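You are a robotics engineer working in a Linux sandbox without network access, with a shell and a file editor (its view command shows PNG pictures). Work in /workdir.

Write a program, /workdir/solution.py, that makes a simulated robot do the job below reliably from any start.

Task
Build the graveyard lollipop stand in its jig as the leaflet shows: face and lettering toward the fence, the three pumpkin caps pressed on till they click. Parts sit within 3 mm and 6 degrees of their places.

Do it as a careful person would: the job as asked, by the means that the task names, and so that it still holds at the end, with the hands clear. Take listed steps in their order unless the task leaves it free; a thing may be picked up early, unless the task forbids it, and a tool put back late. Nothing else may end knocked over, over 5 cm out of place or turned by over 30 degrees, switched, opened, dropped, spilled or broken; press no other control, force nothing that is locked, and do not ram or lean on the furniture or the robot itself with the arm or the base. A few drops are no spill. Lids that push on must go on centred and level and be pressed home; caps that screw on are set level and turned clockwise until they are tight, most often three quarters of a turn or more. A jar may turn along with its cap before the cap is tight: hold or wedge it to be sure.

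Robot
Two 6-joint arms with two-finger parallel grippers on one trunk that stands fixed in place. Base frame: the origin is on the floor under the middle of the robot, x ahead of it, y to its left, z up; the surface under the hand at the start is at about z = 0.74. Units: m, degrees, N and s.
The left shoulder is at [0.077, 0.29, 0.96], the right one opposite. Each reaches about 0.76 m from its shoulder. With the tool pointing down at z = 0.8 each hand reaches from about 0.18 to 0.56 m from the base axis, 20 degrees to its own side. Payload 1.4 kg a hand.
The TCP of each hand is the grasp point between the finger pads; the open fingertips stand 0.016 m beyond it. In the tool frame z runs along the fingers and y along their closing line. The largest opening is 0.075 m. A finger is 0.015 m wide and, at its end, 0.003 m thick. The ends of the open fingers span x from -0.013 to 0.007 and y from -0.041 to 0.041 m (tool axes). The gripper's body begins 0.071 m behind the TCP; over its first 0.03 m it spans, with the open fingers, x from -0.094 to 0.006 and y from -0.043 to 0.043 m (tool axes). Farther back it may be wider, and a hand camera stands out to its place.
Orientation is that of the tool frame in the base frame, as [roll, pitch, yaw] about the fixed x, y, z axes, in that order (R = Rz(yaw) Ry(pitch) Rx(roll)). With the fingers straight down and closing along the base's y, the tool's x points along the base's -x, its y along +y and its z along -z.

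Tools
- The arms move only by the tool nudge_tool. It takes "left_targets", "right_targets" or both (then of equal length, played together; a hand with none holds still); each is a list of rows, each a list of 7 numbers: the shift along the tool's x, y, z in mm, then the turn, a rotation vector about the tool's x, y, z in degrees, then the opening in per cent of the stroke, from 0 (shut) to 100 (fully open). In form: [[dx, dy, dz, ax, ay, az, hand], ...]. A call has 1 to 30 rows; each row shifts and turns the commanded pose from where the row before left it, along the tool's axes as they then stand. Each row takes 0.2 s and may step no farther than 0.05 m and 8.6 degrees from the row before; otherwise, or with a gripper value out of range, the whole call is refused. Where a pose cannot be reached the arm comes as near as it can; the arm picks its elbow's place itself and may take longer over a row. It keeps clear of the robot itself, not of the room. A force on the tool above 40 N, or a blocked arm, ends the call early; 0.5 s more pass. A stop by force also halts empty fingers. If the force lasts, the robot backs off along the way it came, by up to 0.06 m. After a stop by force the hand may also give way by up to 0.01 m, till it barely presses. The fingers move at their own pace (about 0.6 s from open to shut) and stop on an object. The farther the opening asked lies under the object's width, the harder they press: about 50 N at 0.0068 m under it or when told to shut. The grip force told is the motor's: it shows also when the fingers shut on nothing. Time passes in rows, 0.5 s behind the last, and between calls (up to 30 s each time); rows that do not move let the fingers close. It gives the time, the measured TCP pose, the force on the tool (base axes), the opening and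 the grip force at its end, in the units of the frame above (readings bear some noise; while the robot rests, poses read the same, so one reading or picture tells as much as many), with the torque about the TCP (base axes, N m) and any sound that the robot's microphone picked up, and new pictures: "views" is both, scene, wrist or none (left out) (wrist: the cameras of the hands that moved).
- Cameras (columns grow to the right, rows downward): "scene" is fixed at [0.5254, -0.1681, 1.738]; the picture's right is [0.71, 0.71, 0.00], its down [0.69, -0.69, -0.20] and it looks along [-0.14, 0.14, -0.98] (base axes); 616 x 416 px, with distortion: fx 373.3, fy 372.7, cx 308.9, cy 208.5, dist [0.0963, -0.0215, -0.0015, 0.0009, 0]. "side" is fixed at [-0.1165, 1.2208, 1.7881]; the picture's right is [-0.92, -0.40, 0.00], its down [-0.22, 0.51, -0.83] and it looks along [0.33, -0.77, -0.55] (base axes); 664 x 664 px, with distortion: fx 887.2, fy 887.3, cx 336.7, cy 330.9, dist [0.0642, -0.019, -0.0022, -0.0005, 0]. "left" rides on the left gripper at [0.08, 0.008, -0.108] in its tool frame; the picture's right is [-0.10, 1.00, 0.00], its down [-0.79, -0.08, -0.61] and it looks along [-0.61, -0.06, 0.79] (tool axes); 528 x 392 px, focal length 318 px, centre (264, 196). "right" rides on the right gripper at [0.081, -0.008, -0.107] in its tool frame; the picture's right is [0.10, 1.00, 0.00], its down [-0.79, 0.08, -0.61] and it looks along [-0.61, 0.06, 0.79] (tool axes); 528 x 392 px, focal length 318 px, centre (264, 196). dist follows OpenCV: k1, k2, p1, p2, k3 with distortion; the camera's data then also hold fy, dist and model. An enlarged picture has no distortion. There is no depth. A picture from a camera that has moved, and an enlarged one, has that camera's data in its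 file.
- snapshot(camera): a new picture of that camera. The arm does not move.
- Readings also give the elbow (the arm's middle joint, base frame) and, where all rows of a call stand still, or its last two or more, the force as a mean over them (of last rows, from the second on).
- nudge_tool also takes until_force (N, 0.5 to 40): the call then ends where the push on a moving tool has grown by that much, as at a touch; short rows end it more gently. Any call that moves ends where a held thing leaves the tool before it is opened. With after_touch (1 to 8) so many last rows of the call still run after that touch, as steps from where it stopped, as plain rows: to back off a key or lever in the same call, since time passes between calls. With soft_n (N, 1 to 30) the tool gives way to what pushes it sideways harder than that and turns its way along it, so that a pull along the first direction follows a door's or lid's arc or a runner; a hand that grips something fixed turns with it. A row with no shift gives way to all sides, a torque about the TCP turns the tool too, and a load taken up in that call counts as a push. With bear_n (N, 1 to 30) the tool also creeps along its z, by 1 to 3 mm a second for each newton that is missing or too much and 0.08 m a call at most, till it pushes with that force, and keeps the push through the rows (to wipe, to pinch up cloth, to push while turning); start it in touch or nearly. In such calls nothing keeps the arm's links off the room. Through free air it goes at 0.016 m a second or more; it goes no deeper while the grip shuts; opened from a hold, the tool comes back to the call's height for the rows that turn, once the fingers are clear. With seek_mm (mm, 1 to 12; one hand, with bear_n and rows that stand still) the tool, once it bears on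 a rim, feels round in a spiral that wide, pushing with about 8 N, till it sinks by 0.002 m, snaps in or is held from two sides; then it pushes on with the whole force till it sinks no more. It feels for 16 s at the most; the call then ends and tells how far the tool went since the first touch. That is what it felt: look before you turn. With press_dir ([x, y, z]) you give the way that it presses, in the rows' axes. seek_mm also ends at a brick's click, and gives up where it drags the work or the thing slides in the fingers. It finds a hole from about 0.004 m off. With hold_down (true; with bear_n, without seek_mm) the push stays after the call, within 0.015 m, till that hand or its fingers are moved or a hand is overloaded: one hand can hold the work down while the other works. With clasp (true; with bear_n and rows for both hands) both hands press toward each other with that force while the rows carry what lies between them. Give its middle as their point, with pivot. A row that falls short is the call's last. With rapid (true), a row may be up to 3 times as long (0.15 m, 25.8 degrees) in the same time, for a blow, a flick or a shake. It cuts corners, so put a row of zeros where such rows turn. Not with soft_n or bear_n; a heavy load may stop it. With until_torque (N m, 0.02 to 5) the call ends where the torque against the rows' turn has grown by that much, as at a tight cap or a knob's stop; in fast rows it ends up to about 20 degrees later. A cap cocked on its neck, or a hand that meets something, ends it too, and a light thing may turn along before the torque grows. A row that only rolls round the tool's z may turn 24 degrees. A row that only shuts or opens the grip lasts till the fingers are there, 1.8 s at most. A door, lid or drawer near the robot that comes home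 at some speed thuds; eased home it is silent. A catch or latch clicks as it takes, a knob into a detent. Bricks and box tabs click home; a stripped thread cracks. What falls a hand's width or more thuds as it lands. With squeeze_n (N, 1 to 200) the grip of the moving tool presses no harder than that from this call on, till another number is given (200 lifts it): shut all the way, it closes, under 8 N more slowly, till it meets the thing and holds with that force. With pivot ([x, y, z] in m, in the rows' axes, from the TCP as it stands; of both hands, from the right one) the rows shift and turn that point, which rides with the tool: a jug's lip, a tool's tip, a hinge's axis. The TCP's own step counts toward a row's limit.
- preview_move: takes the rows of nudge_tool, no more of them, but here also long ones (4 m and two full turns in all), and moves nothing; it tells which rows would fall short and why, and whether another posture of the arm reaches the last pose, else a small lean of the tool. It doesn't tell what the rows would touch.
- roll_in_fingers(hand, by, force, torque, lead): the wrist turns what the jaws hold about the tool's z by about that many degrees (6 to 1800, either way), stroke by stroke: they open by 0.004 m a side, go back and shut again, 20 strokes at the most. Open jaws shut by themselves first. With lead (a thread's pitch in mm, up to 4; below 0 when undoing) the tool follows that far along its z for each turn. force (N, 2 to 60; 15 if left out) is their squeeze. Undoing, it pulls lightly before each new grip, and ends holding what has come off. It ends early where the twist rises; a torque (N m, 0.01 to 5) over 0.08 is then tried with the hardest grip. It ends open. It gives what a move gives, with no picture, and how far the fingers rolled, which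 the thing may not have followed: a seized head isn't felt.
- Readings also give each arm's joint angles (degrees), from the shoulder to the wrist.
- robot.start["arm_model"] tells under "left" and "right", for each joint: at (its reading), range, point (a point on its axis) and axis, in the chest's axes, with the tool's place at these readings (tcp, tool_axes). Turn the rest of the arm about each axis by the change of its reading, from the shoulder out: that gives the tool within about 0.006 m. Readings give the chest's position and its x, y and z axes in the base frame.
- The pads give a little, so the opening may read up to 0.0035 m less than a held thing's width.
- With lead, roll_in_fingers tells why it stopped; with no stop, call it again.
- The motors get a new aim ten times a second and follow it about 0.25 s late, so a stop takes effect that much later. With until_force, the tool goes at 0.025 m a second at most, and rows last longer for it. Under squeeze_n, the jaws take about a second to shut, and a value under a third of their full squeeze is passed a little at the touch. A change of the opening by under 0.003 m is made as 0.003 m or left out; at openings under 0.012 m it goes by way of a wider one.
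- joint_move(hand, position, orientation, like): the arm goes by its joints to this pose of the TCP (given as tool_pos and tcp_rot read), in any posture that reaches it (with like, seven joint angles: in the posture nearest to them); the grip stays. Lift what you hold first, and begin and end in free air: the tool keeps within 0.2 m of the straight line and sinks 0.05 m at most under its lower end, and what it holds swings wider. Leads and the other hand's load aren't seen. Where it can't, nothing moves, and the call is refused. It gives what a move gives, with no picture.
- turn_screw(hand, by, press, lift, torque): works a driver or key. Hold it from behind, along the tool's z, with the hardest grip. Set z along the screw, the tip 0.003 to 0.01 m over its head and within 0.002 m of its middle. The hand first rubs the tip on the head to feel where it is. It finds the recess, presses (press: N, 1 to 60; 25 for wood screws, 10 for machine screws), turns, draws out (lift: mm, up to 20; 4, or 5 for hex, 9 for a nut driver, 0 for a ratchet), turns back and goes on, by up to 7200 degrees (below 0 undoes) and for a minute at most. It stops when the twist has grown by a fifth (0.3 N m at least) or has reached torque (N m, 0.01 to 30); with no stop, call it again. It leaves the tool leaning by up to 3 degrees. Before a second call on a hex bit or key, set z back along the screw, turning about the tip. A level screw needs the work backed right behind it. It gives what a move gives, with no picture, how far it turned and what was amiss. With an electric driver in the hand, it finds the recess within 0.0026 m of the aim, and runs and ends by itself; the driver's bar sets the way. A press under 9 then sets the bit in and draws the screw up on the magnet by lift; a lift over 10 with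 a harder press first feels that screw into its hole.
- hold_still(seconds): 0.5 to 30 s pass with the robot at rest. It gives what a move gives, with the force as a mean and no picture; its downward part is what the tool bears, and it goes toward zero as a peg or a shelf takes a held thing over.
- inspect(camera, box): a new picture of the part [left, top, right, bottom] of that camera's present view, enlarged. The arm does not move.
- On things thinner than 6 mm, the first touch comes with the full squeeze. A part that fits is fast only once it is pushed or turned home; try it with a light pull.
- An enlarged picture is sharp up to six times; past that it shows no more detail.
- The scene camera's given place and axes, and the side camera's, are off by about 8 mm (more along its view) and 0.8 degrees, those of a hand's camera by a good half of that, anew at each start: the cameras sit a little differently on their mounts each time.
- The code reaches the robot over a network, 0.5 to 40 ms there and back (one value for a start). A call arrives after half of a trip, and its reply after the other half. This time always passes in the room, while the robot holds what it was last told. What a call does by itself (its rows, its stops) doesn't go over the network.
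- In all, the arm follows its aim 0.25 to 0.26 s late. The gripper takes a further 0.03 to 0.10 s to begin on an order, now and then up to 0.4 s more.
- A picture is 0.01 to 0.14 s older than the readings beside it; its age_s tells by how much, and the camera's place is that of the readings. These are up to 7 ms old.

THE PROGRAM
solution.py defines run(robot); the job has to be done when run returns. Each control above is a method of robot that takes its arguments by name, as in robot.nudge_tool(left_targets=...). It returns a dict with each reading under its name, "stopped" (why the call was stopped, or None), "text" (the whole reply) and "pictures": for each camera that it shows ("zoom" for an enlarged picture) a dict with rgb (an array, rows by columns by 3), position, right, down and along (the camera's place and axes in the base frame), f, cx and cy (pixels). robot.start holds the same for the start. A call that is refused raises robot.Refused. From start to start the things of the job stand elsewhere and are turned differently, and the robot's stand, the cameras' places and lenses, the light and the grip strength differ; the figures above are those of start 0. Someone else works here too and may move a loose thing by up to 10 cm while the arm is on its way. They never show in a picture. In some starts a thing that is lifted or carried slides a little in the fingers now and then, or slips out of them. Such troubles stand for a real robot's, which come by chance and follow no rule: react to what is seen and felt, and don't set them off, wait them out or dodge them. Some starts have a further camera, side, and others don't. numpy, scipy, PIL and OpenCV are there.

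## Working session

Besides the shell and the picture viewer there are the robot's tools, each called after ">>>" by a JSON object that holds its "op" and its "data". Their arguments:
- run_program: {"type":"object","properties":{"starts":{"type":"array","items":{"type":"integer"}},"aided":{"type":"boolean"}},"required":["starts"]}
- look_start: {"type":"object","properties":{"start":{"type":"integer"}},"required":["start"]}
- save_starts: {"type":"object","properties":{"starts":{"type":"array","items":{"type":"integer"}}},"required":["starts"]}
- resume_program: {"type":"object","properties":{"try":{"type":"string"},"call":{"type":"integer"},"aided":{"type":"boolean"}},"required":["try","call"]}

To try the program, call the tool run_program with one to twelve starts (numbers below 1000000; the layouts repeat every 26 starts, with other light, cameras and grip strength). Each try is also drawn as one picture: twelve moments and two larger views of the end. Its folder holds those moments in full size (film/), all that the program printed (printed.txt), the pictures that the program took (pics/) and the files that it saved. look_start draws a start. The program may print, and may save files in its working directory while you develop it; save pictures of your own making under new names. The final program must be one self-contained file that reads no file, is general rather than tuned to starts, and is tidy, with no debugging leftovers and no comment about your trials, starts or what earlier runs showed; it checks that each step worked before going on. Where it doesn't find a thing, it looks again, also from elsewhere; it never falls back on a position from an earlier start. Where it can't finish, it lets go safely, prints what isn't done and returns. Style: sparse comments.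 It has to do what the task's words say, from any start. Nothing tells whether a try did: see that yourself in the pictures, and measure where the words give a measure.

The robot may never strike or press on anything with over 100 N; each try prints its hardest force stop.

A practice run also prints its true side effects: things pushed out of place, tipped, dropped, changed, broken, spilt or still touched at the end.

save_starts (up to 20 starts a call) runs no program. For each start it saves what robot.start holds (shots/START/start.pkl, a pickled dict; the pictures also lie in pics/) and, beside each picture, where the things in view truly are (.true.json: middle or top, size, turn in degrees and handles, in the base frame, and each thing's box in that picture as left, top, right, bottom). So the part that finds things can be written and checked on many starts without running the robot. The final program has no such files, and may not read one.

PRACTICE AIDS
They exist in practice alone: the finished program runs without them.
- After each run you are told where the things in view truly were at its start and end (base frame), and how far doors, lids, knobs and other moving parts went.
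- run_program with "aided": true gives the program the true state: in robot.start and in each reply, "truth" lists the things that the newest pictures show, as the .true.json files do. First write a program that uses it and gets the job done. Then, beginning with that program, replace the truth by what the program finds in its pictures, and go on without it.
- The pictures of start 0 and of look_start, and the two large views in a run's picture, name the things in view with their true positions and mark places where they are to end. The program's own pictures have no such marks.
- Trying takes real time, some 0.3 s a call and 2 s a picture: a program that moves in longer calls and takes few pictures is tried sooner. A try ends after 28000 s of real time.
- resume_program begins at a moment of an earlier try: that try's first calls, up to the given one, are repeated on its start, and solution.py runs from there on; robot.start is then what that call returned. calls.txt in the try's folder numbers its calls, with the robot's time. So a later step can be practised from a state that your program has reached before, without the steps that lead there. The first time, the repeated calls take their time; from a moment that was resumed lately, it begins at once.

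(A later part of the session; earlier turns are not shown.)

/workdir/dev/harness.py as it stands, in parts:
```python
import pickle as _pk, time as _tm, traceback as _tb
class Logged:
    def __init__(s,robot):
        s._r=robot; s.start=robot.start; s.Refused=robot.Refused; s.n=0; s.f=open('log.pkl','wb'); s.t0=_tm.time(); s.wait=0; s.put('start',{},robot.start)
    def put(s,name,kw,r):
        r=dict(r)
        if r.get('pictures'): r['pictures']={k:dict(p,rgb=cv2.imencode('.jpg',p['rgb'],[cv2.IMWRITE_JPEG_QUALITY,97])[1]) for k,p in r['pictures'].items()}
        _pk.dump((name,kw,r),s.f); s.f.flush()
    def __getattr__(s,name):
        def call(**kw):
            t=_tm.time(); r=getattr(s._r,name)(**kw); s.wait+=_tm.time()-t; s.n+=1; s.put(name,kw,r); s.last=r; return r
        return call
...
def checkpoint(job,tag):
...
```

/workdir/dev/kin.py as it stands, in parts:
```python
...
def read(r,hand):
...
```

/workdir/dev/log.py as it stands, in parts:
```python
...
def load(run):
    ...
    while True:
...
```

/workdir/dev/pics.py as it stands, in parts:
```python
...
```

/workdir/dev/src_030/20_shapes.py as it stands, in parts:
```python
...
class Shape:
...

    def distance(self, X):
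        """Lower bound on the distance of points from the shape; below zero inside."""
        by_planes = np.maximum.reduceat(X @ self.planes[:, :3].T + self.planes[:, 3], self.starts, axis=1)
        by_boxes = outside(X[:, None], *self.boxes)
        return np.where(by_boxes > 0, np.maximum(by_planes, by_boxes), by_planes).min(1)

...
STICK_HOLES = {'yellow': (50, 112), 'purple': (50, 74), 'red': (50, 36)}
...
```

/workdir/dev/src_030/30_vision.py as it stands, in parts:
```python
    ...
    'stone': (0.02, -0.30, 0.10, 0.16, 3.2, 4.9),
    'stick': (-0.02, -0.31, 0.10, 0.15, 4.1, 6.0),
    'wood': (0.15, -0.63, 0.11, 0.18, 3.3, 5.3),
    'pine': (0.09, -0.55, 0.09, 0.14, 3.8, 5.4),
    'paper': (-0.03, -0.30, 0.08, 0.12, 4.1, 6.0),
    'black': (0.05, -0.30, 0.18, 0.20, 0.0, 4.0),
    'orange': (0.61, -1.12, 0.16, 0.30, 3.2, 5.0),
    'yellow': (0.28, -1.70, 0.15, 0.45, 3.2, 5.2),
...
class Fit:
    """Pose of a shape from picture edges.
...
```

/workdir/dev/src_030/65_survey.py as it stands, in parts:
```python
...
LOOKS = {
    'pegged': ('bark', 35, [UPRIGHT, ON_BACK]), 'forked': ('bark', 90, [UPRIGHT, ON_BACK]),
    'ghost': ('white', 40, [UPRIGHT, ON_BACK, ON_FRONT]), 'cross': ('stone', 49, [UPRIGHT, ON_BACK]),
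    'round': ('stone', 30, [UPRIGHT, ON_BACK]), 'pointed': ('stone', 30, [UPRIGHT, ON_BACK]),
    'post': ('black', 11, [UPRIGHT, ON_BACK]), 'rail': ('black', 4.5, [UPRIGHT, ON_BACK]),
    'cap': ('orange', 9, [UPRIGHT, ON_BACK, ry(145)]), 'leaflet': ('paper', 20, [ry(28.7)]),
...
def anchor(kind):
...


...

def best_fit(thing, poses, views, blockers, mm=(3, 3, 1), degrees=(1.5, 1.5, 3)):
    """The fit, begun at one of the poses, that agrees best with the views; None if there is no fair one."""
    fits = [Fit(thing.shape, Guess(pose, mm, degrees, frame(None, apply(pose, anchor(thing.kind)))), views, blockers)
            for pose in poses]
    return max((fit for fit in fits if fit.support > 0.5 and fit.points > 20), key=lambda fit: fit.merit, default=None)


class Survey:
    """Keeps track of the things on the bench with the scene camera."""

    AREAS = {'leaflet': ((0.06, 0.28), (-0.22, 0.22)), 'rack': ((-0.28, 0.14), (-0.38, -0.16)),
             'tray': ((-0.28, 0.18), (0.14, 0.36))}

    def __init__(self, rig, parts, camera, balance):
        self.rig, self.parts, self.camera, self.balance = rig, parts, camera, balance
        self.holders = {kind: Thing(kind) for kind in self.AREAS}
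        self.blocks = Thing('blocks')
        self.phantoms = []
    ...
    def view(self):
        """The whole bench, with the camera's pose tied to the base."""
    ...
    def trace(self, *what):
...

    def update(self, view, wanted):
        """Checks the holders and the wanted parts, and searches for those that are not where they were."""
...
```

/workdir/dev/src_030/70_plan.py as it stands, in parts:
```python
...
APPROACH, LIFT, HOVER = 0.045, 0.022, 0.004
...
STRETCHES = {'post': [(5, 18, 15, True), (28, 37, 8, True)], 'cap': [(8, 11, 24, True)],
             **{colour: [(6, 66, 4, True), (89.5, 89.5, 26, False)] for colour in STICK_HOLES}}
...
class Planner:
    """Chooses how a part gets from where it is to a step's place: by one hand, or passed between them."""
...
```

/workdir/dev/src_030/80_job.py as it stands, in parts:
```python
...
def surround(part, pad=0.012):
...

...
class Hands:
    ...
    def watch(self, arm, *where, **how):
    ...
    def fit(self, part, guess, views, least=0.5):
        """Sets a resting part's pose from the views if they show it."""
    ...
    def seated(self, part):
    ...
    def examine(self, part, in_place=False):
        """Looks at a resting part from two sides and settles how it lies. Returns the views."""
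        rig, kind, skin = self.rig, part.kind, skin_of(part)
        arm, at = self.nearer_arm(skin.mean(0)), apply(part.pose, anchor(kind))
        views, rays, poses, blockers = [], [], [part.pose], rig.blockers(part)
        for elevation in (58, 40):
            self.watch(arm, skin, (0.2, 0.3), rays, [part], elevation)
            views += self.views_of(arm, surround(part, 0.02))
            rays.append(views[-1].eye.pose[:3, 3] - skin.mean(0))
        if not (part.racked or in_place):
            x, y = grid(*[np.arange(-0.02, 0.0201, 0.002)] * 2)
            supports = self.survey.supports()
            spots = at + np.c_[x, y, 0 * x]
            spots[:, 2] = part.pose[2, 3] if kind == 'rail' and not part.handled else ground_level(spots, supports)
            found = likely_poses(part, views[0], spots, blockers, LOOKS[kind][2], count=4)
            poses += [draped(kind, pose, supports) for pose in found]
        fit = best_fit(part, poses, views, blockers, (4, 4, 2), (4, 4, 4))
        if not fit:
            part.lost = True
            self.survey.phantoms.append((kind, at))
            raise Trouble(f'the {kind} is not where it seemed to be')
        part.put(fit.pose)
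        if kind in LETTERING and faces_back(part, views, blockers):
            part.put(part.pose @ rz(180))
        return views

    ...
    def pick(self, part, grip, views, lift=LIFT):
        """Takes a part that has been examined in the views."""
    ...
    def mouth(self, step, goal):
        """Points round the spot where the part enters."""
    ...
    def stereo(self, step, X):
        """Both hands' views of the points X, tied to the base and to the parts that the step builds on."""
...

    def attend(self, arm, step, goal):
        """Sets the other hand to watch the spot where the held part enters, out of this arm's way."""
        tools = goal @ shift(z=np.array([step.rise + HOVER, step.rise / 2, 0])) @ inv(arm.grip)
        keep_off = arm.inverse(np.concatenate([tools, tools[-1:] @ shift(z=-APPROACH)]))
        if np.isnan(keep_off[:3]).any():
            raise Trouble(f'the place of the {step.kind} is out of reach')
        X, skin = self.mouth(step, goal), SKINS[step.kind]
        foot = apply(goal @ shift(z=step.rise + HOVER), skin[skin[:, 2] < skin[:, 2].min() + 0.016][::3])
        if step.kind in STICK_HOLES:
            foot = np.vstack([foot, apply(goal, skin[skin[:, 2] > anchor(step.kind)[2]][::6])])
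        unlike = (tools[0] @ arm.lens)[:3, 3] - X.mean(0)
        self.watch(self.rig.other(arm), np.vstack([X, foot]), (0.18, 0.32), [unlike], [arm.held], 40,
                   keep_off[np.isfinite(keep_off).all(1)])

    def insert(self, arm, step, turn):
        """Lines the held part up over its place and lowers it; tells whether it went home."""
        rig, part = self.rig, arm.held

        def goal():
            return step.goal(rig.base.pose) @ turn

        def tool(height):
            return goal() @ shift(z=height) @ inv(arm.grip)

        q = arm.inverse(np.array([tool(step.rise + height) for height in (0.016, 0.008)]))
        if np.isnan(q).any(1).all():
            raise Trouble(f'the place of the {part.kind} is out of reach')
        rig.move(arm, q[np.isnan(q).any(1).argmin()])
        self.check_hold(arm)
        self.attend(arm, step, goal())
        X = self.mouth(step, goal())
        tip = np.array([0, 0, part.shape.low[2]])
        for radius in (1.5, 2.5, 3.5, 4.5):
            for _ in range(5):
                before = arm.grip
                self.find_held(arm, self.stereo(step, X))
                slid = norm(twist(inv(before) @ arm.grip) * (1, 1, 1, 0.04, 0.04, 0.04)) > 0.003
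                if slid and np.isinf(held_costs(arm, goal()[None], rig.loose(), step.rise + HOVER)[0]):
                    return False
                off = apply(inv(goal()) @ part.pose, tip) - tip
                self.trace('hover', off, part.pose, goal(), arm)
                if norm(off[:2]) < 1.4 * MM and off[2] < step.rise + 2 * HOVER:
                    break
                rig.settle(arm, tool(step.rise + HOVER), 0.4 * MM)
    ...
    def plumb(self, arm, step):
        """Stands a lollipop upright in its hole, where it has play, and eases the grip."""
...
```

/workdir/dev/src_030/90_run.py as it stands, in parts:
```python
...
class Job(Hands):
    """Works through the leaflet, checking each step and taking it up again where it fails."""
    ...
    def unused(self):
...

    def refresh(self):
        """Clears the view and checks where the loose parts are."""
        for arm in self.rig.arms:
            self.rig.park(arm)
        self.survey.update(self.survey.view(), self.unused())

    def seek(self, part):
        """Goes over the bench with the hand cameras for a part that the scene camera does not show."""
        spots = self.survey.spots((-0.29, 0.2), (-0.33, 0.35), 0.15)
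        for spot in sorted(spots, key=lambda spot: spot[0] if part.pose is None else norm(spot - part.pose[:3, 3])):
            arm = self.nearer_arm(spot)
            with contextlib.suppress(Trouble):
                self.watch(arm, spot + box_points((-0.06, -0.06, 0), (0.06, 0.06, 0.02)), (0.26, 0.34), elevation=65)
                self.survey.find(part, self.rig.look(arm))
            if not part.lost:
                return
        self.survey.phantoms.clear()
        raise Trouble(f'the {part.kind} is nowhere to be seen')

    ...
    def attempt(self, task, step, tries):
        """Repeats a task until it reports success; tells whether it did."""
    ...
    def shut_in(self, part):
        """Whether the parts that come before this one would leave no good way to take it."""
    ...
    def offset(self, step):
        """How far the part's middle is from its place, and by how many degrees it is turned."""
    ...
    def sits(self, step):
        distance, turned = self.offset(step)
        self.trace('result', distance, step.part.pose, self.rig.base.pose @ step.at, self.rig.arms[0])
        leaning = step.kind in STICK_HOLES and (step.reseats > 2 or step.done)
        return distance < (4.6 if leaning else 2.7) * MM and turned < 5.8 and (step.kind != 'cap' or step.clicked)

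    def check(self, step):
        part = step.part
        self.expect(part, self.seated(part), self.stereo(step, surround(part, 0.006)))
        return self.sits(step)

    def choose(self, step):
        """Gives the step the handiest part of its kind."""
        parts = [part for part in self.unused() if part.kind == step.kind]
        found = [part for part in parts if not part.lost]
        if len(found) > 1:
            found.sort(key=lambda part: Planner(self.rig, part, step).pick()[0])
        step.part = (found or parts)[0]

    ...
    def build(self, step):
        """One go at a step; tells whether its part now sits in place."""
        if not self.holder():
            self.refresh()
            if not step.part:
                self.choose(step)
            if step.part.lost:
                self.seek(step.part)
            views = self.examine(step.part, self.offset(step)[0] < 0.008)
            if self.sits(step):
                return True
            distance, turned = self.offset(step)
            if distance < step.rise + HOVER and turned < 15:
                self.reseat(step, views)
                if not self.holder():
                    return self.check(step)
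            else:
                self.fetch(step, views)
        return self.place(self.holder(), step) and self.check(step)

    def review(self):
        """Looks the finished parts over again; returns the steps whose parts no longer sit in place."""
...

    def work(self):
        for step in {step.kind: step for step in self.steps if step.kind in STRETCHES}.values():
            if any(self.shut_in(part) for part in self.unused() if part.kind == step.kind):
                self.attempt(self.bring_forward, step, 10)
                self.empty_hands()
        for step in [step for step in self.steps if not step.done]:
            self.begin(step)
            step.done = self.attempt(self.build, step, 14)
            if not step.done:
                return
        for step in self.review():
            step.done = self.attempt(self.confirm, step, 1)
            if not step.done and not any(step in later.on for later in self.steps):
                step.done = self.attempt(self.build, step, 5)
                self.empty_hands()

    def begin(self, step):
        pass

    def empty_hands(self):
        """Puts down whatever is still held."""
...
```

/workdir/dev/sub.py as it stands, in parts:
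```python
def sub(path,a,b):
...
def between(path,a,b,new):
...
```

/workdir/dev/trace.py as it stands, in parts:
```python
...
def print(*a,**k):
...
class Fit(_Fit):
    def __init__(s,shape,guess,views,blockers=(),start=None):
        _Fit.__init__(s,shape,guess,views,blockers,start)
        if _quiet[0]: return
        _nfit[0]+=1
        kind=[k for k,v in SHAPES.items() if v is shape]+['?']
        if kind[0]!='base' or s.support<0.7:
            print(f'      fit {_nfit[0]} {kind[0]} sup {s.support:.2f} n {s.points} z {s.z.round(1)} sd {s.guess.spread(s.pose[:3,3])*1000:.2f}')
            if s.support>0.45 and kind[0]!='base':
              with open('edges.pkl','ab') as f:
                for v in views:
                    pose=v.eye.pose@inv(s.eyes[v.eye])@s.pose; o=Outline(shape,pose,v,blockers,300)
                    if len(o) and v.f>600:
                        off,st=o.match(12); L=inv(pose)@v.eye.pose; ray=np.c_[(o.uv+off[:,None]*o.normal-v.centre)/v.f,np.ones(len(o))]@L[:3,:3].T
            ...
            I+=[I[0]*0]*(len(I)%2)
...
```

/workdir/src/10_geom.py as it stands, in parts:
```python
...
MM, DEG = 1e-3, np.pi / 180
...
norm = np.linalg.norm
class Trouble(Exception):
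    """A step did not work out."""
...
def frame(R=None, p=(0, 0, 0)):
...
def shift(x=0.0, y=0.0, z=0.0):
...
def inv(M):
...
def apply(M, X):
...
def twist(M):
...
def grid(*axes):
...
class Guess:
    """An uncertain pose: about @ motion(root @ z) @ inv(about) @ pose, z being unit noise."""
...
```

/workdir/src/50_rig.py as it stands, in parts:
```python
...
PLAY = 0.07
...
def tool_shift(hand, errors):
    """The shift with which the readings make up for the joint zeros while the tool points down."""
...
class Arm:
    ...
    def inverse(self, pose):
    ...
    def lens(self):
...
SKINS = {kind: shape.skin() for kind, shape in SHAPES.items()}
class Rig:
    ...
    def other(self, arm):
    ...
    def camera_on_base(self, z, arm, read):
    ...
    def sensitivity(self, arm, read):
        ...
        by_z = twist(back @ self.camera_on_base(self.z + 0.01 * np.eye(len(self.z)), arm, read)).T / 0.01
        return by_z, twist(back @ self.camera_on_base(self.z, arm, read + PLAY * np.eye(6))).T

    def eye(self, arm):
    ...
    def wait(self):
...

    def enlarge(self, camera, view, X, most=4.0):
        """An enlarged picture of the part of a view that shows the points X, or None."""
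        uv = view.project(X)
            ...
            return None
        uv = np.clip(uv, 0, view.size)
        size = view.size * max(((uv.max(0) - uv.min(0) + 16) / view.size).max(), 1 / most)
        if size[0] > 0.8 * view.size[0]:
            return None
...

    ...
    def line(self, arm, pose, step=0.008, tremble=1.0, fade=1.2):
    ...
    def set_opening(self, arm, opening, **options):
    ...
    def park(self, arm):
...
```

```bash
cd /workdir && cat > dev/c32.py <<'E'
import pickle,glob,numpy as np,collections
D=collections.defaultdict(list)
for f in sorted(glob.glob('runs/030*/edges.pkl')):
    with open(f,'rb') as h:
        while True:
            try: kind,n,X,k,mat,o,ray,st,inn,sd=pickle.load(h)
            except EOFError: break
            for m in set(mat):
                s=(mat==m)&(k==0)&(st>0.2)
                if s.sum()>10: D[m,f[5:15]].append(np.median(inn[s],0))
np.set_printoptions(precision=2,suppress=True,linewidth=200)
for m in ('stick','white','stone','wood','orange','black'):
  for (mm,r),v in sorted(D.items()):
    if mm!=m: continue
    v=np.array(v); F=np.c_[v[:,0]-v[:,1],v[:,2]-v[:,1],v.mean(1)]
    print(m,r[-6:],len(v),*[np.percentile(F[:,i],[3,50,97]) for i in range(3)])
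E
python3 dev/c32.py
```

```text
stick start1 75 [-0.05  0.04  0.12] [-0.67 -0.37 -0.13] [3.92 4.27 5.13]
stick start2 83 [-0.03  0.05  0.16] [-0.65 -0.41 -0.17] [3.81 4.13 4.97]
stick start4 71 [-0.03  0.05  0.12] [-0.72 -0.31 -0.1 ] [3.81 4.41 5.19]
stick start6 74 [-0.1   0.02  0.09] [-0.65 -0.38 -0.16] [3.85 4.23 5.08]
stick start7 205 [-0.1   0.04  0.31] [-0.96 -0.47 -0.19] [3.63 4.14 5.06]
stick start8 63 [-0.06  0.01  0.07] [-0.62 -0.41 -0.13] [3.82 4.16 5.19]
white start1 5 [0.01 0.06 0.15] [-0.5  -0.34 -0.31] [3.99 4.16 4.32]
white start2 10 [0.02 0.04 0.13] [-0.4  -0.36 -0.31] [4.08 4.23 4.37]
white start4 8 [0.03 0.05 0.07] [-0.46 -0.29 -0.24] [4.13 4.32 4.49]
white start6 10 [-0.03  0.04  0.05] [-0.39 -0.31 -0.22] [4.05 4.23 4.41]
white start8 20 [-0.04  0.02  0.06] [-0.36 -0.31 -0.24] [4.02 4.25 4.44]
stone start1 24 [-0.02  0.06  0.28] [-0.6  -0.29 -0.1 ] [3.53 4.   4.39]
stone start2 17 [-0.07  0.06  0.14] [-0.46 -0.31 -0.17] [3.47 3.87 4.08]
stone start4 22 [-0.04  0.08  0.16] [-0.55 -0.33 -0.14] [3.59 3.93 4.09]
stone start6 29 [-0.06  0.02  0.07] [-0.34 -0.25 -0.15] [3.73 4.02 4.22]
stone start8 30 [-0.05  0.03  0.11] [-0.32 -0.23 -0.1 ] [3.64 3.95 4.43]
wood start1 181 [0.03 0.3  0.52] [-0.96 -0.7  -0.43] [3.07 3.78 4.25]
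wood start2 111 [0.04 0.24 0.44] [-0.94 -0.65 -0.18] [3.29 3.96 4.55]
wood start4 224 [0.11 0.2  0.44] [-1.   -0.54 -0.24] [2.88 4.3  4.65]
wood start6 110 [0.11 0.23 0.45] [-1.06 -0.64 -0.46] [3.34 3.98 4.47]
wood start7 7 [0.13 0.15 0.17] [-0.64 -0.63 -0.59] [3.9  4.01 4.03]
wood start8 81 [0.13 0.22 0.38] [-1.01 -0.7  -0.51] [3.28 3.82 4.37]
orange start1 774 [0.53 0.74 0.89] [-1.45 -1.18 -0.81] [3.07 3.48 4.  ]
orange start2 460 [0.48 0.69 0.78] [-1.31 -1.09 -0.81] [3.08 3.52 4.12]
orange start4 585 [0.54 0.77 0.91] [-1.58 -1.21 -0.58] [2.91 3.62 3.95]
orange start6 98 [0.63 0.71 0.86] [-1.4  -1.26 -0.94] [3.08 3.51 3.92]
orange start8 128 [0.6  0.71 0.84] [-1.47 -1.27 -0.98] [3.19 3.58 4.09]
black start1 80 [0.11 0.19 0.26] [-0.48 -0.34 -0.25] [2.71 2.93 3.19]
black start2 85 [-0.03  0.13  0.23] [-0.53 -0.32 -0.11] [2.57 3.1  3.8 ]
black start4 170 [0.   0.11 0.28] [-0.54 -0.34 -0.18] [2.89 3.37 3.7 ]
black start6 85 [0.01 0.17 0.24] [-0.5  -0.35 -0.21] [2.54 2.98 3.31]
black start8 48 [0.01 0.15 0.27] [-0.47 -0.37 -0.17] [2.58 2.91 3.53]
```

```bash
cd /workdir && cat > dev/e11.py <<'E'
import sys; sys.path.insert(0,'dev')
from sub import *
f='src/50_rig.py'
sub(f,"""        return by_z, twist(back @ self.camera_on_base(self.z, arm, read + PLAY * np.eye(6))).T
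""","""        play = PLAY + np.repeat([0, 10], 3) * norm(tool_shift(arm.hand, arm.errors))
        return by_z, twist(back @ self.camera_on_base(self.z, arm, read + np.diag(play))).T
""")
sub(f,"def enlarge(self, camera, view, X, most=4.0):","def enlarge(self, camera, view, X):")
sub(f,"""        uv = np.clip(uv, 0, view.size)
        size =""","""        uv = np.clip(uv, 0, view.size)
        most = min(4.0, 4500 * norm(X.mean(0) - view.eye.pose[:3, 3]) / view.f)
        size =""")
f='src/30_vision.py'
sub(f,"'stick': (-0.02, -0.31, 0.10, 0.15, 4.1, 6.0)","'stick': (0.02, -0.35, 0.10, 0.17, 3.7, 6.0)")
sub(f,"'wood': (0.15, -0.63, 0.11, 0.18, 3.3, 5.3)","'wood': (0.19, -0.64, 0.13, 0.20, 3.1, 5.3)")
sub(f,"'black': (0.05, -0.30, 0.18, 0.20, 0.0, 4.0)","'black': (0.08, -0.31, 0.18, 0.20, 0.0, 4.0)")
sub(f,"'orange': (0.61, -1.12, 0.16, 0.30, 3.2, 5.0)","'orange': (0.66, -1.16, 0.17, 0.30, 3.0, 5.0)")
f='src/20_shapes.py'
sub(f,'''    def distance(self, X):
        """Lower bound on the distance of points from the shape; below zero inside."""''','''    def distance(self, X, pieces=slice(None)):
        """Lower bound on the distance of points from the shape; below zero inside."""''')
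sub(f,"by_planes).min(1)","by_planes)[:, pieces].min(1, initial=np.inf)")
f='src/65_survey.py'
between(f,"def best_fit(","class Survey",'''def best_fit(thing, poses, views, blockers, mm=(3, 3, 1), degrees=(1.5, 1.5, 3)):
    """The fit, begun at one of the poses, that agrees best with the views; None if there is no fair one."""
    spot, material = anchor(thing.kind), LOOKS[thing.kind][0]

    def fair(fit):
        taken = (shape.distance(apply(inv(pose) @ fit.pose, spot)[None], shape.materials == material)[0] < 1 * MM
                 for shape, pose in blockers)
        return fit.support > 0.5 and fit.points > 20 and not any(taken)

    def merit(fit):
        return fit.merit * (0.85 if thing.kind == 'cap' and not thing.handled and fit.pose[2, 2] < 0.9 else 1)

    fits = [Fit(thing.shape, Guess(pose, mm, degrees, frame(None, apply(pose, spot))), views, blockers) for pose in poses]
    return max(filter(fair, fits), key=merit, default=None)


''')
f='src/80_job.py'
sub(f,"""            self.survey.phantoms.append((kind, at))
""","""            self.survey.phantoms += [] if in_place else [(kind, at)]
""")
between(f,"    def attend(","    def insert(",'''    def attend(self, arm, step, goal, anew=False):
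        """Sets the other hand to watch the spot where the held part enters, out of this arm's way."""
        watcher = self.rig.other(arm)
        tools = goal @ shift(z=np.array([step.rise + HOVER, step.rise / 2, 0])) @ inv(arm.grip)
        keep_off = arm.inverse(np.concatenate([tools, tools[-1:] @ shift(z=-APPROACH)]))
        if np.isnan(keep_off[:3]).any():
            raise Trouble(f'the place of the {step.kind} is out of reach')
        X, skin = self.mouth(step, goal), SKINS[step.kind]
        foot = skin[skin[:, 2] < skin[:, 2].min() + 0.016][::3]
        if step.kind in STICK_HOLES:
            foot = np.stack(grid((-6, 0, 6), (-6, 0, 6), np.arange(0, 70, 12)), 1) * MM
        foot = apply(goal @ shift(z=step.rise + HOVER), foot)
        lenses = [tools[0] @ arm.lens] + [watcher.pose @ watcher.lens] * anew
        self.watch(watcher, np.vstack([X, foot]), (0.18, 0.32), [lens[:3, 3] - X.mean(0) for lens in lenses], [arm.held], 40,
                   keep_off[np.isfinite(keep_off).all(1)])

''')
sub(f,"""        self.attend(arm, step, goal())
        X = self.mouth(step, goal())
        tip = np.array([0, 0, part.shape.low[2]])
        for radius in (1.5, 2.5, 3.5, 4.5):
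            for _ in range(5):
""","""        X = self.mouth(step, goal())
        tip = np.array([0, 0, part.shape.low[2]])
        for radius in (1.5, 2.5, 3.5, 4.5):
            self.attend(arm, step, goal(), radius > 1.5)
            for _ in range(5):
""")
f='src/90_run.py'
between(f,"    def refresh(","    def seek(",'''    def near_place(self, step):
        return bool(step.part) and not step.part.lost and self.offset(step)[0] < 0.008

    def refresh(self):
        """Clears the view and checks where the loose parts are."""
        for arm in self.rig.arms:
            self.rig.park(arm)
        fitted = [step.part for step in self.steps if self.near_place(step)]
        self.survey.update(self.survey.view(), [part for part in self.unused() if part not in fitted])

''')
between(f,"        leaning = step.kind","    def choose(",'''        if step.kind == 'cap':
            return step.clicked and distance < (2.7 if step.reseats < 2 else 4.6) * MM
        return distance < (2.7 if step.reseats < 4 else 4.6) * MM and turned < 5.8

    def check(self, step):
        part = step.part
        return self.fit(part, self.seated(part), self.stereo(step, surround(part, 0.006))) and self.sits(step)

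''')
sub(f,"""        part = step.part
        planner = Planner(self.rig, part, step)
        cost, grip = planner.pick(""","""        part, step.clicked = step.part, False
        planner = Planner(self.rig, part, step)
        cost, grip = planner.pick(""")
sub(f,"self.examine(step.part, self.offset(step)[0] < 0.008)","self.examine(step.part, self.near_place(step))")
between(f,"    def work(","    def begin(",'''    def mend(self):
        """Sets right the finished parts that have shifted, unless they carry others by now."""
        for step in self.review():
            step.reseats = min(step.reseats, 2)
            step.done = self.attempt(self.confirm, step, 1)
            if not step.done and not any(later.done and step in later.on for later in self.steps):
                step.done = self.attempt(self.build, step, 8)
                self.empty_hands()

    def work(self):
        for step in {step.kind: step for step in self.steps if step.kind in STRETCHES}.values():
            if any(self.shut_in(part) for part in self.unused() if part.kind == step.kind):
                self.attempt(self.bring_forward, step, 10)
                self.empty_hands()
        for step in [step for step in self.steps if not step.done]:
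            self.begin(step)
            if step.kind in ('ghost', 'rail'):
                self.mend()
            step.done = all(under.done for under in step.on) and self.attempt(self.build, step, 14)
            if not step.done:
                return
        self.mend()

''')
f='dev/harness.py'
sub(f,"            t=_tm.time(); r=","            if s.n>CAP: raise SystemError('call cap')\n            t=_tm.time(); r=")
sub(f,"class Logged:","CAP=2600\nclass Logged:")
f='dev/trace.py'
sub(f,"sup {s.support:.2f} n","sup {s.support:.2f}/{s.weakest:.2f} n")
E
python3 dev/e11.py && ./build.sh dev/trace.py dev/harness.py && cat dev/t9.py | head -40; cat dev/off.py dev/resume.py build.sh
```

```text
2726 solution.py
exec(open('/workdir/dev/sv.py').read())
def world(s):
    b=pickle.load(open(rundir(s)+'/bal.pkl','rb'))[1]; D=b@inv(shift(*LAY[s]['base'][:2,3],BASE_Z))
    rig=Rig(Fake(s)); rig.first_base=b; rig.base=Thing('base',b); rig.things+=[rig.base]+surroundings(b)
    rig.things+=[Thing(k,p) for k,p in pickle.load(open(f'/workdir/dev/holders_{s}.pkl','rb'))]
    parts=[Thing(k,D@M) for k,M in map(truepose,LAY[s]['truth'])]; rig.things+=parts
    for a in rig.arms: a.read=PARKED.copy()
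    return rig,parts
def relay(rig,p,st,out):
    c,g=easiest_grip(rig,p,rig.loose(p)); tag=f'{c:.1f}'
    if c>2.5: g=stretched_grip(rig,p) or (g if np.isfinite(c) else None); tag+='s'
    if not g: out.append(f'**no grip {p.kind}**'); return
    a=g.arm; a.held,a.grip,a.span=p,inv(g.settled),g.width
    pose=Planner(rig,p,st).resting_place(a); a.held=None
    if pose is None: out.append(f'**no rest {p.kind}**'); return
    low=apply(pose,np.vstack(p.shape.corners))[:,2].min()-TABLE_Z
    p.pose=shift(z=-low)@pose; out.append(f'[relay {p.kind[:3]} {a.hand[0]}{tag} up{pose[2,2]:.0f} d{low*1000:.0f}]')
if __name__=='__main__':
  for s in map(int,sys.argv[1:]):
    t0=time.time(); rig,parts=world(s); steps=leaflet_steps(); out=[]
    for p in sorted(parts,key=lambda p:p.pose[0,3]):
        if p.kind in ('post',*STICK_HOLES) and apply(inv(rig.base.pose)@p.pose,p.shape.middle)[0]>0:
            last=max(k for k,st in enumerate(steps) if st.kind==p.kind)
            built=[Thing(st.kind,rig.base.pose@st.at) for st in steps[:last]]
            if easiest_grip(rig,p,rig.loose(p)+built)[0]>2.8: relay(rig,p,steps[last],out)
    for st in steps:
        spare=[p for p in parts if p.kind==st.kind and p not in [x.part for x in steps]]
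        plans=[(Planner(rig,p,st).pick(),p) for p in spare]
        (c,g),p=min(plans,key=lambda x:x[0][0])
        if c>6.5 and p.kind not in RACK_PLACES:
            out.append(f'({c:.1f})'); relay(rig,p,st,out); c,g=Planner(rig,p,st).pick()
        out.append(f'{st.kind[:3]} {g.arm.hand[0]}{c:.1f}' if g else f'**{st.kind}**')
        st.part=p; p.pose=st.goal(rig.base.pose)
    print(s,' '.join(out),round(time.time()-t0),flush=True)
import sys,os,time,builtins; sys.path.insert(0,'/workdir/dev'); os.chdir('/tmp')
exec(open('/workdir/solution.py').read())
P=builtins.print
np.set_printoptions(precision=1,suppress=True,linewidth=200)
def gaps(rig,arm,q,opening=None):
    X,r=arm.spheres(q[None],opening)
    return {t.kind+str(k):round(gap_to_things(X,r,[t])[0]*1000,1) for k,t in enumerate(rig.loose()) if gap_to_things(X,r,[t])[0]<0.02}


def prepare(robot, steps):
    run,tag,stop=open('/workdir/dev/resume.txt').read().split()
    job=restore(robot,run,tag); steps[:]=job.steps; begin=job.begin
    def b(step):
        if job.steps.index(step)>=int(stop): raise Trouble('stop')
        begin(step)
    Job.begin=lambda s,step:b(step)
    return job
#!/bin/bash
# build.sh [dev files...]: concatenates the sources (and dev files) into solution.py
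cd /workdir; cat src/[0-9]*.py "$@" > solution.py; python3 -m py_compile solution.py && wc -l solution.py
```

```bash
cd /workdir && cat > dev/exp5.py <<'E'

def _lean(s,arm,step):
    part=step.part
    held,arm.held=arm.held,None
    fit=s.fit(part,s.seated(part),s.stereo(step,surround(part,0.004)))
    arm.held=held
    M=inv(step.goal(s.rig.base.pose))@part.pose
    return f'({M[0,2]*57.3:.1f},{M[1,2]*57.3:.1f})'+('' if fit else '?')
_release=Job.release
def _rel(s,arm,step):
    rig,part=s.rig,step.part
    print('EXP',step.kind,'closing',arm.pose[:3,1].round(2),'along',arm.pose[:3,2].round(2),'span',arm.span)
    for trial in range(8):
        v=(trial+len(step.kind))%4
        s.plumb(arm,step)
        M=inv(step.goal(rig.base.pose))@part.pose
        out=f' V{v} pre({M[0,2]*57.3:.1f},{M[1,2]*57.3:.1f}) z{M[2,3]*1000:.1f} w{arm.width*1000:.1f} '
        out+=_lean(s,arm,step)
        w=arm.width; arm.held=None
        if v==2: rig.line(arm,shift(z=-0.001)@arm.pose,tremble=0.5,fade=0.4)
        if v==3: rig.line(arm,shift(z=0.001)@arm.pose,tremble=0.5,fade=0.4)
        if v:
            rig.set_opening(arm,w+0.0032); rig.robot.hold_still(seconds=2)
            out+=f' cage w{arm.width*1000:.1f} '+_lean(s,arm,step)
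        rig.set_opening(arm,arm.span+0.010); rig.robot.hold_still(seconds=1)
        out+=' open '+_lean(s,arm,step)
        rig.robot.hold_still(seconds=15)
        out+=' later '+_lean(s,arm,step)
        print(out)
        rig.set_opening(arm,0,squeeze_n=15); rig.wait()
        arm.held,arm.grip=part,inv(arm.pose)@part.pose
    _release(s,arm,step)
Job.release=_rel
def _work2(s):
    checkpoint(s,'w')
    for step in s.steps[2:5]:
        s.begin(step); step.reseats=4
        step.done=s.attempt(s.build,step,4); s.empty_hands()
Job.work=_work2
E
./build.sh dev/trace.py dev/exp5.py dev/harness.py && cat > /tmp/smoke.py <<'E'
exec(open('/workdir/dev/rep.py').read())
print('ok')
E
cat dev/rep.py; python3 /tmp/smoke.py
```

```text
2765 solution.py
exec(open('/workdir/dev/off.py').read())
from log import load
from pics import getpic, sheet
_quiet[0]=1
def sync(job,L,i):
    """readings as of call i"""
    j=i
    while 'left_tool_pos' not in L[j][2]: j-=1
    job.rig.note(L[j][2])
def views_at(job,L,i,zoom=True):
    """snapshot i and the inspect that follows"""
    assert L[i][0]=='snapshot',L[i][0]
    sync(job,L,i); arm=[a for a in job.rig.arms if a.hand==L[i][1]['camera']][0]
    v=View(getpic(L,i),job.rig.eye(arm)); V=[v]
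    if zoom and L[i+1][0]=='inspect': V.append(View(getpic(L,i+1),v.eye))
    return arm,V
def snaps(L,a,b): return [i for i in range(a,min(b,len(L))) if L[i][0]=='snapshot' and L[i][1]['camera']!='scene']
def show_fit(fit,views=None,crop=True):
    shape,V,bl=fit.seen; I=[]
    for v in views or V:
        pose=fit.seen_by(v); uv=v.project(apply(pose,np.vstack(shape.corners))); c=(uv.max(0)+uv.min(0))/2; h=max((uv.max(0)-uv.min(0))/(1.33,1))*0.65+4
        k=392/(2*h); M=np.array([[k,0,264-k*(c[0]-.5)],[0,k,196-k*(c[1]-.5)]])
        im=cv2.warpAffine(np.ascontiguousarray((255*(v.raw[:,:,::-1]/255)**0.7).astype(np.uint8)),M,(528,392),flags=cv2.INTER_CUBIC)
        o=Outline(shape,pose,v,bl,200)
        for p,kk in zip(o.uv,o.kind):
            p=M@np.r_[p-.5,1]; cv2.circle(im,(int(p[0]*16),int(p[1]*16)),16,[(255,255,0),(255,0,255),(0,255,255)][kk],-1,cv2.LINE_AA,4)
        I.append(im)
    return I
ok
```

>>> {"op": "run_program", "data": {"starts": [0,2,4,7]}}

```text
start 0: the program ran to its end; ended at 3094 s after 1820 calls; force stops 0; side effects: gy base tipped; gy base was pushed out of place; picture: runs/031_start0/film.png
truly, at the start (base frame, m): pegged tree half middle [0.513, -0.289, 0.816], turned -101.0 degrees; forked tree half middle [0.579, -0.302, 0.817], turned -101.0 degrees; round gravestone middle [0.368, -0.301, 0.782], turned -101.0 degrees; cross gravestone middle [0.436, -0.315, 0.788], turned -101.0 degrees; pointed gravestone middle [0.383, -0.223, 0.786], turned -101.0 degrees; plywood ghost middle [0.452, -0.236, 0.796], turned -101.0 degrees; fence post middle [0.65, 0.058, 0.768], turned 169.0 degrees; fence post middle [0.199, 0.049, 0.768], turned -145.0 degrees; fence post middle [0.6, 0.112, 0.768], turned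 70.0 degrees; fence rail middle [0.33, -0.042, 0.756], turned -118.0 degrees; yellow ball lollipop middle [0.2, 0.219, 0.748], turned -161.0 degrees; purple ball lollipop middle [0.625, -0.036, 0.748], turned 20.0 degrees; red ball lollipop middle [0.361, 0.11, 0.748], turned -96.0 degrees; pumpkin cap middle [0.404, 0.293, 0.771], turned -95.0 degrees; pumpkin cap middle [0.468, 0.288, 0.771], turned -95.0 degrees; pumpkin cap middle [0.533, 0.282, 0.771], turned -95.0 degrees
truly, at the end (base frame, m): pegged tree half middle [0.513, -0.289, 0.816], turned -101.0 degrees; forked tree half middle [0.579, -0.302, 0.817], turned -101.0 degrees; round gravestone middle [0.368, -0.301, 0.782], turned -101.0 degrees; cross gravestone middle [0.436, -0.315, 0.788], turned -101.0 degrees; pointed gravestone middle [0.383, -0.223, 0.786], turned -101.0 degrees; plywood ghost middle [0.452, -0.236, 0.796], turned -101.0 degrees; fence post middle [0.65, 0.058, 0.768], turned 169.0 degrees; fence post middle [0.199, 0.049, 0.768], turned -145.0 degrees; fence post middle [0.6, 0.112, 0.768], turned 70.0 degrees; fence rail middle [0.296, -0.056, 0.754], turned -115.0 degrees; yellow ball lollipop middle [0.541, 0.039, 0.786], turned -139.0 degrees; purple ball lollipop middle [0.522, 0.068, 0.785], turned 24.0 degrees; red ball lollipop middle [0.358, 0.174, 0.749], turned 163.0 degrees; pumpkin cap middle [0.404, 0.293, 0.771], turned -95.0 degrees; pumpkin cap middle [0.469, 0.288, 0.771], turned -95.0 degrees; pumpkin cap middle [0.533, 0.282, 0.771], turned -95.0 degrees
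EXP yellow closing [0.01 1.   0.  ] along [ 0.94 -0.   -0.34] span 0.026000000000000002
yellow: the right arm was stopped: stopped in row 8 (right hand): the held thing left the tool; the commanded pose is now the measured one
yellow: the yellow is nowhere to be seen
yellow: the yellow is nowhere to be seen
yellow: the yellow is nowhere to be seen
EXP purple closing [-0.45 -0.8  -0.39] along [ 0.86 -0.26 -0.44] span 0.026000000000000002
purple: the arm fell short
purple: the purple is nowhere to be seen
Not done: pegged, forked, yellow, purple, red, ghost, round, pointed, cross, post, post, post, rail, cap, cap, cap
calls 1820 real 2680 in calls 2193

start 2: the program ran to its end; ended at 2462 s after 1453 calls; force stops 0; side effects: none; picture: runs/031_start2/film.png
truly, at the start (base frame, m): pegged tree half middle [0.565, -0.381, 0.816], turned -93.0 degrees; forked tree half middle [0.633, -0.384, 0.817], turned -93.0 degrees; round gravestone middle [0.423, -0.414, 0.782], turned -93.0 degrees; cross gravestone middle [0.493, -0.417, 0.788], turned -93.0 degrees; pointed gravestone middle [0.427, -0.334, 0.786], turned -93.0 degrees; plywood ghost middle [0.497, -0.338, 0.796], turned -93.0 degrees; fence post middle [0.638, 0.163, 0.768], turned -25.0 degrees; fence post middle [0.727, 0.242, 0.768], turned 159.0 degrees; fence post middle [0.681, 0.228, 0.768], turned 67.0 degrees; fence rail middle [0.428, -0.106, 0.756], turned -94.0 degrees; yellow ball lollipop middle [0.684, 0.075, 0.748], turned -36.0 degrees; purple ball lollipop middle [0.315, 0.151, 0.748], turned -125.0 degrees; red ball lollipop middle [0.369, -0.221, 0.748], turned -178.0 degrees; pumpkin cap middle [0.429, 0.224, 0.771], turned -90.0 degrees; pumpkin cap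 middle [0.494, 0.224, 0.771], turned -90.0 degrees; pumpkin cap middle [0.559, 0.224, 0.771], turned -90.0 degrees
truly, at the end (base frame, m): pegged tree half middle [0.565, -0.381, 0.816], turned -93.0 degrees; forked tree half middle [0.633, -0.384, 0.817], turned -93.0 degrees; round gravestone middle [0.423, -0.414, 0.782], turned -93.0 degrees; cross gravestone middle [0.493, -0.417, 0.788], turned -93.0 degrees; pointed gravestone middle [0.427, -0.334, 0.786], turned -93.0 degrees; plywood ghost middle [0.497, -0.338, 0.796], turned -93.0 degrees; fence post middle [0.638, 0.163, 0.768], turned -25.0 degrees; fence post middle [0.727, 0.242, 0.768], turned 159.0 degrees; fence post middle [0.681, 0.228, 0.768], turned 67.0 degrees; fence rail middle [0.428, -0.106, 0.756], turned -94.0 degrees; yellow ball lollipop middle [0.602, 0.026, 0.799], turned -34.0 degrees; purple ball lollipop middle [0.599, -0.008, 0.799], turned -101.0 degrees; red ball lollipop middle [0.604, -0.047, 0.799], turned 67.0 degrees; pumpkin cap middle [0.429, 0.224, 0.771], turned -90.0 degrees; pumpkin cap middle [0.494, 0.224, 0.771], turned -90.0 degrees; pumpkin cap middle [0.559, 0.224, 0.771], turned -90.0 degrees
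EXP yellow closing [-0.91 -0.02 -0.42] along [ 0.27 -0.78 -0.56] span 0.026000000000000002
yellow: the left arm was stopped: stopped in row 3 (left hand): the held thing left the tool; the commanded pose is now the measured one
EXP purple closing [-1.    0.01  0.  ] along [ 0.01  0.94 -0.33] span 0.026000000000000002
purple: the right arm was stopped: stopped in row 4 (right hand): the held thing left the tool; the commanded pose is now the measured one
purple: the purple is nowhere to be seen
purple: the purple is nowhere to be seen
purple: no proper hold of the purple
EXP red closing [0. 1. 0.] along [ 0.94 -0.   -0.34] span 0.026000000000000002
Not done: pegged, forked, purple, red, ghost, round, pointed, cross, post, post, post, rail, cap, cap, cap
calls 1453 real 2111 in calls 1729

start 4: the program ran to its end; ended at 2104 s after 1177 calls; force stops 0; side effects: none; picture: runs/031_start4/film.png
truly, at the start (base frame, m): pegged tree half middle [0.616, -0.364, 0.816], turned -93.0 degrees; forked tree half middle [0.684, -0.367, 0.817], turned -93.0 degrees; round gravestone middle [0.475, -0.397, 0.782], turned -93.0 degrees; cross gravestone middle [0.545, -0.4, 0.788], turned -93.0 degrees; pointed gravestone middle [0.478, -0.317, 0.786], turned -93.0 degrees; plywood ghost middle [0.548, -0.321, 0.796], turned -93.0 degrees; fence post middle [0.42, -0.113, 0.768], turned 100.0 degrees; fence post middle [0.369, -0.055, 0.768], turned -16.0 degrees; fence post middle [0.736, 0.014, 0.768], turned -140.0 degrees; fence rail middle [0.48, -0.094, 0.756], turned -88.0 degrees; yellow ball lollipop middle [0.332, 0.049, 0.748], turned 67.0 degrees; purple ball lollipop middle [0.761, 0.187, 0.748], turned 40.0 degrees; red ball lollipop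 middle [0.429, 0.037, 0.748], turned -146.0 degrees; pumpkin cap middle [0.479, 0.224, 0.771], turned -90.0 degrees; pumpkin cap middle [0.544, 0.224, 0.771], turned -90.0 degrees; pumpkin cap middle [0.609, 0.224, 0.771], turned -90.0 degrees
truly, at the end (base frame, m): pegged tree half middle [0.616, -0.364, 0.816], turned -93.0 degrees; forked tree half middle [0.684, -0.367, 0.817], turned -93.0 degrees; round gravestone middle [0.475, -0.397, 0.782], turned -93.0 degrees; cross gravestone middle [0.545, -0.4, 0.788], turned -93.0 degrees; pointed gravestone middle [0.478, -0.317, 0.786], turned -93.0 degrees; plywood ghost middle [0.548, -0.321, 0.796], turned -93.0 degrees; fence post middle [0.42, -0.113, 0.768], turned 100.0 degrees; fence post middle [0.369, -0.055, 0.768], turned -16.0 degrees; fence post middle [0.736, 0.014, 0.768], turned -140.0 degrees; fence rail middle [0.48, -0.094, 0.756], turned -88.0 degrees; yellow ball lollipop middle [0.65, 0.025, 0.799], turned 34.0 degrees; purple ball lollipop middle [0.782, 0.248, 0.749], turned -62.0 degrees; red ball lollipop middle [0.648, -0.049, 0.799], turned 11.0 degrees; pumpkin cap middle [0.479, 0.224, 0.771], turned -90.0 degrees; pumpkin cap middle [0.544, 0.224, 0.771], turned -90.0 degrees; pumpkin cap middle [0.609, 0.224, 0.771], turned -90.0 degrees
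EXP yellow closing [ 0.26  0.97 -0.  ] along [ 0.91 -0.24 -0.34] span 0.026000000000000002
yellow: the left arm was stopped: stopped in row 2 (left hand): the held thing left the tool; the commanded pose is now the measured one
yellow: the yellow is nowhere to be seen
yellow: the yellow is nowhere to be seen
purple: no proper hold of the purple
purple: no way to take the purple
purple: no way to take the purple
purple: no way to take the purple
Not done: pegged, forked, yellow, purple, red, ghost, round, pointed, cross, post, post, post, rail, cap, cap, cap
calls 1177 real 1800 in calls 1432

start 7: the program ran to its end; ended at 3048 s after 1787 calls; force stops 0; side effects: none; picture: runs/031_start7/film.png
truly, at the start (base frame, m): pegged tree half middle [0.53, -0.331, 0.816], turned -97.0 degrees; forked tree half middle [0.598, -0.339, 0.817], turned -97.0 degrees; round gravestone middle [0.386, -0.353, 0.782], turned -97.0 degrees; cross gravestone middle [0.456, -0.362, 0.788], turned -97.0 degrees; pointed gravestone middle [0.396, -0.274, 0.786], turned -97.0 degrees; plywood ghost middle [0.465, -0.282, 0.796], turned -97.0 degrees; fence post middle [0.6, 0.181, 0.768], turned 179.0 degrees; fence post middle [0.359, 0.124, 0.768], turned 20.0 degrees; fence post middle [0.689, 0.038, 0.768], turned 138.0 degrees; fence rail middle [0.424, -0.083, 0.756], turned -89.0 degrees; yellow ball lollipop middle [0.621, 0.096, 0.748], turned 116.0 degrees; purple ball lollipop middle [0.66, 0.187, 0.748], turned -64.0 degrees; red ball lollipop middle [0.329, 0.037, 0.748], turned 45.0 degrees; pumpkin cap middle [0.429, 0.224, 0.771], turned -90.0 degrees; pumpkin cap middle [0.494, 0.224, 0.771], turned -90.0 degrees; pumpkin cap middle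 [0.559, 0.224, 0.771], turned -90.0 degrees
truly, at the end (base frame, m): pegged tree half middle [0.53, -0.331, 0.816], turned -97.0 degrees; forked tree half middle [0.598, -0.339, 0.817], turned -97.0 degrees; round gravestone middle [0.386, -0.353, 0.782], turned -97.0 degrees; cross gravestone middle [0.456, -0.362, 0.788], turned -97.0 degrees; pointed gravestone middle [0.396, -0.274, 0.786], turned -97.0 degrees; plywood ghost middle [0.465, -0.282, 0.796], turned -97.0 degrees; fence post middle [0.6, 0.181, 0.768], turned 179.0 degrees; fence post middle [0.33, 0.186, 0.748], turned -103.0 degrees; fence post middle [0.689, 0.038, 0.768], turned 138.0 degrees; fence rail middle [0.456, -0.059, 0.768], turned -44.0 degrees; yellow ball lollipop middle [0.599, 0.03, 0.799], turned -5.0 degrees; purple ball lollipop middle [0.604, -0.013, 0.799], turned 80.0 degrees; red ball lollipop middle [0.604, -0.048, 0.799], turned -99.0 degrees; pumpkin cap middle [0.429, 0.224, 0.771], turned -90.0 degrees; pumpkin cap middle [0.494, 0.224, 0.771], turned -90.0 degrees; pumpkin cap middle [0.559, 0.224, 0.771], turned -90.0 degrees
EXP yellow closing [-0.    1.    0.01] along [ 0.95  0.01 -0.33] span 0.026000000000000002
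yellow: the yellow is nowhere to be seen
yellow: the yellow is nowhere to be seen
yellow: the yellow is nowhere to be seen
purple: the arm fell short
EXP purple closing [ 0.    1.   -0.01] along [ 0.94 -0.   -0.33] span 0.026000000000000002
purple: the left arm was stopped: stopped in row 1 (left hand): the held thing left the tool; the commanded pose is now the measured one
EXP red closing [-0.97  0.23 -0.  ] along [ 0.21  0.92 -0.34] span 0.026000000000000002
Not done: pegged, forked, yellow, red, ghost, round, pointed, cross, post, post, post, rail, cap, cap, cap
calls 1787 real 2708 in calls 2250
```

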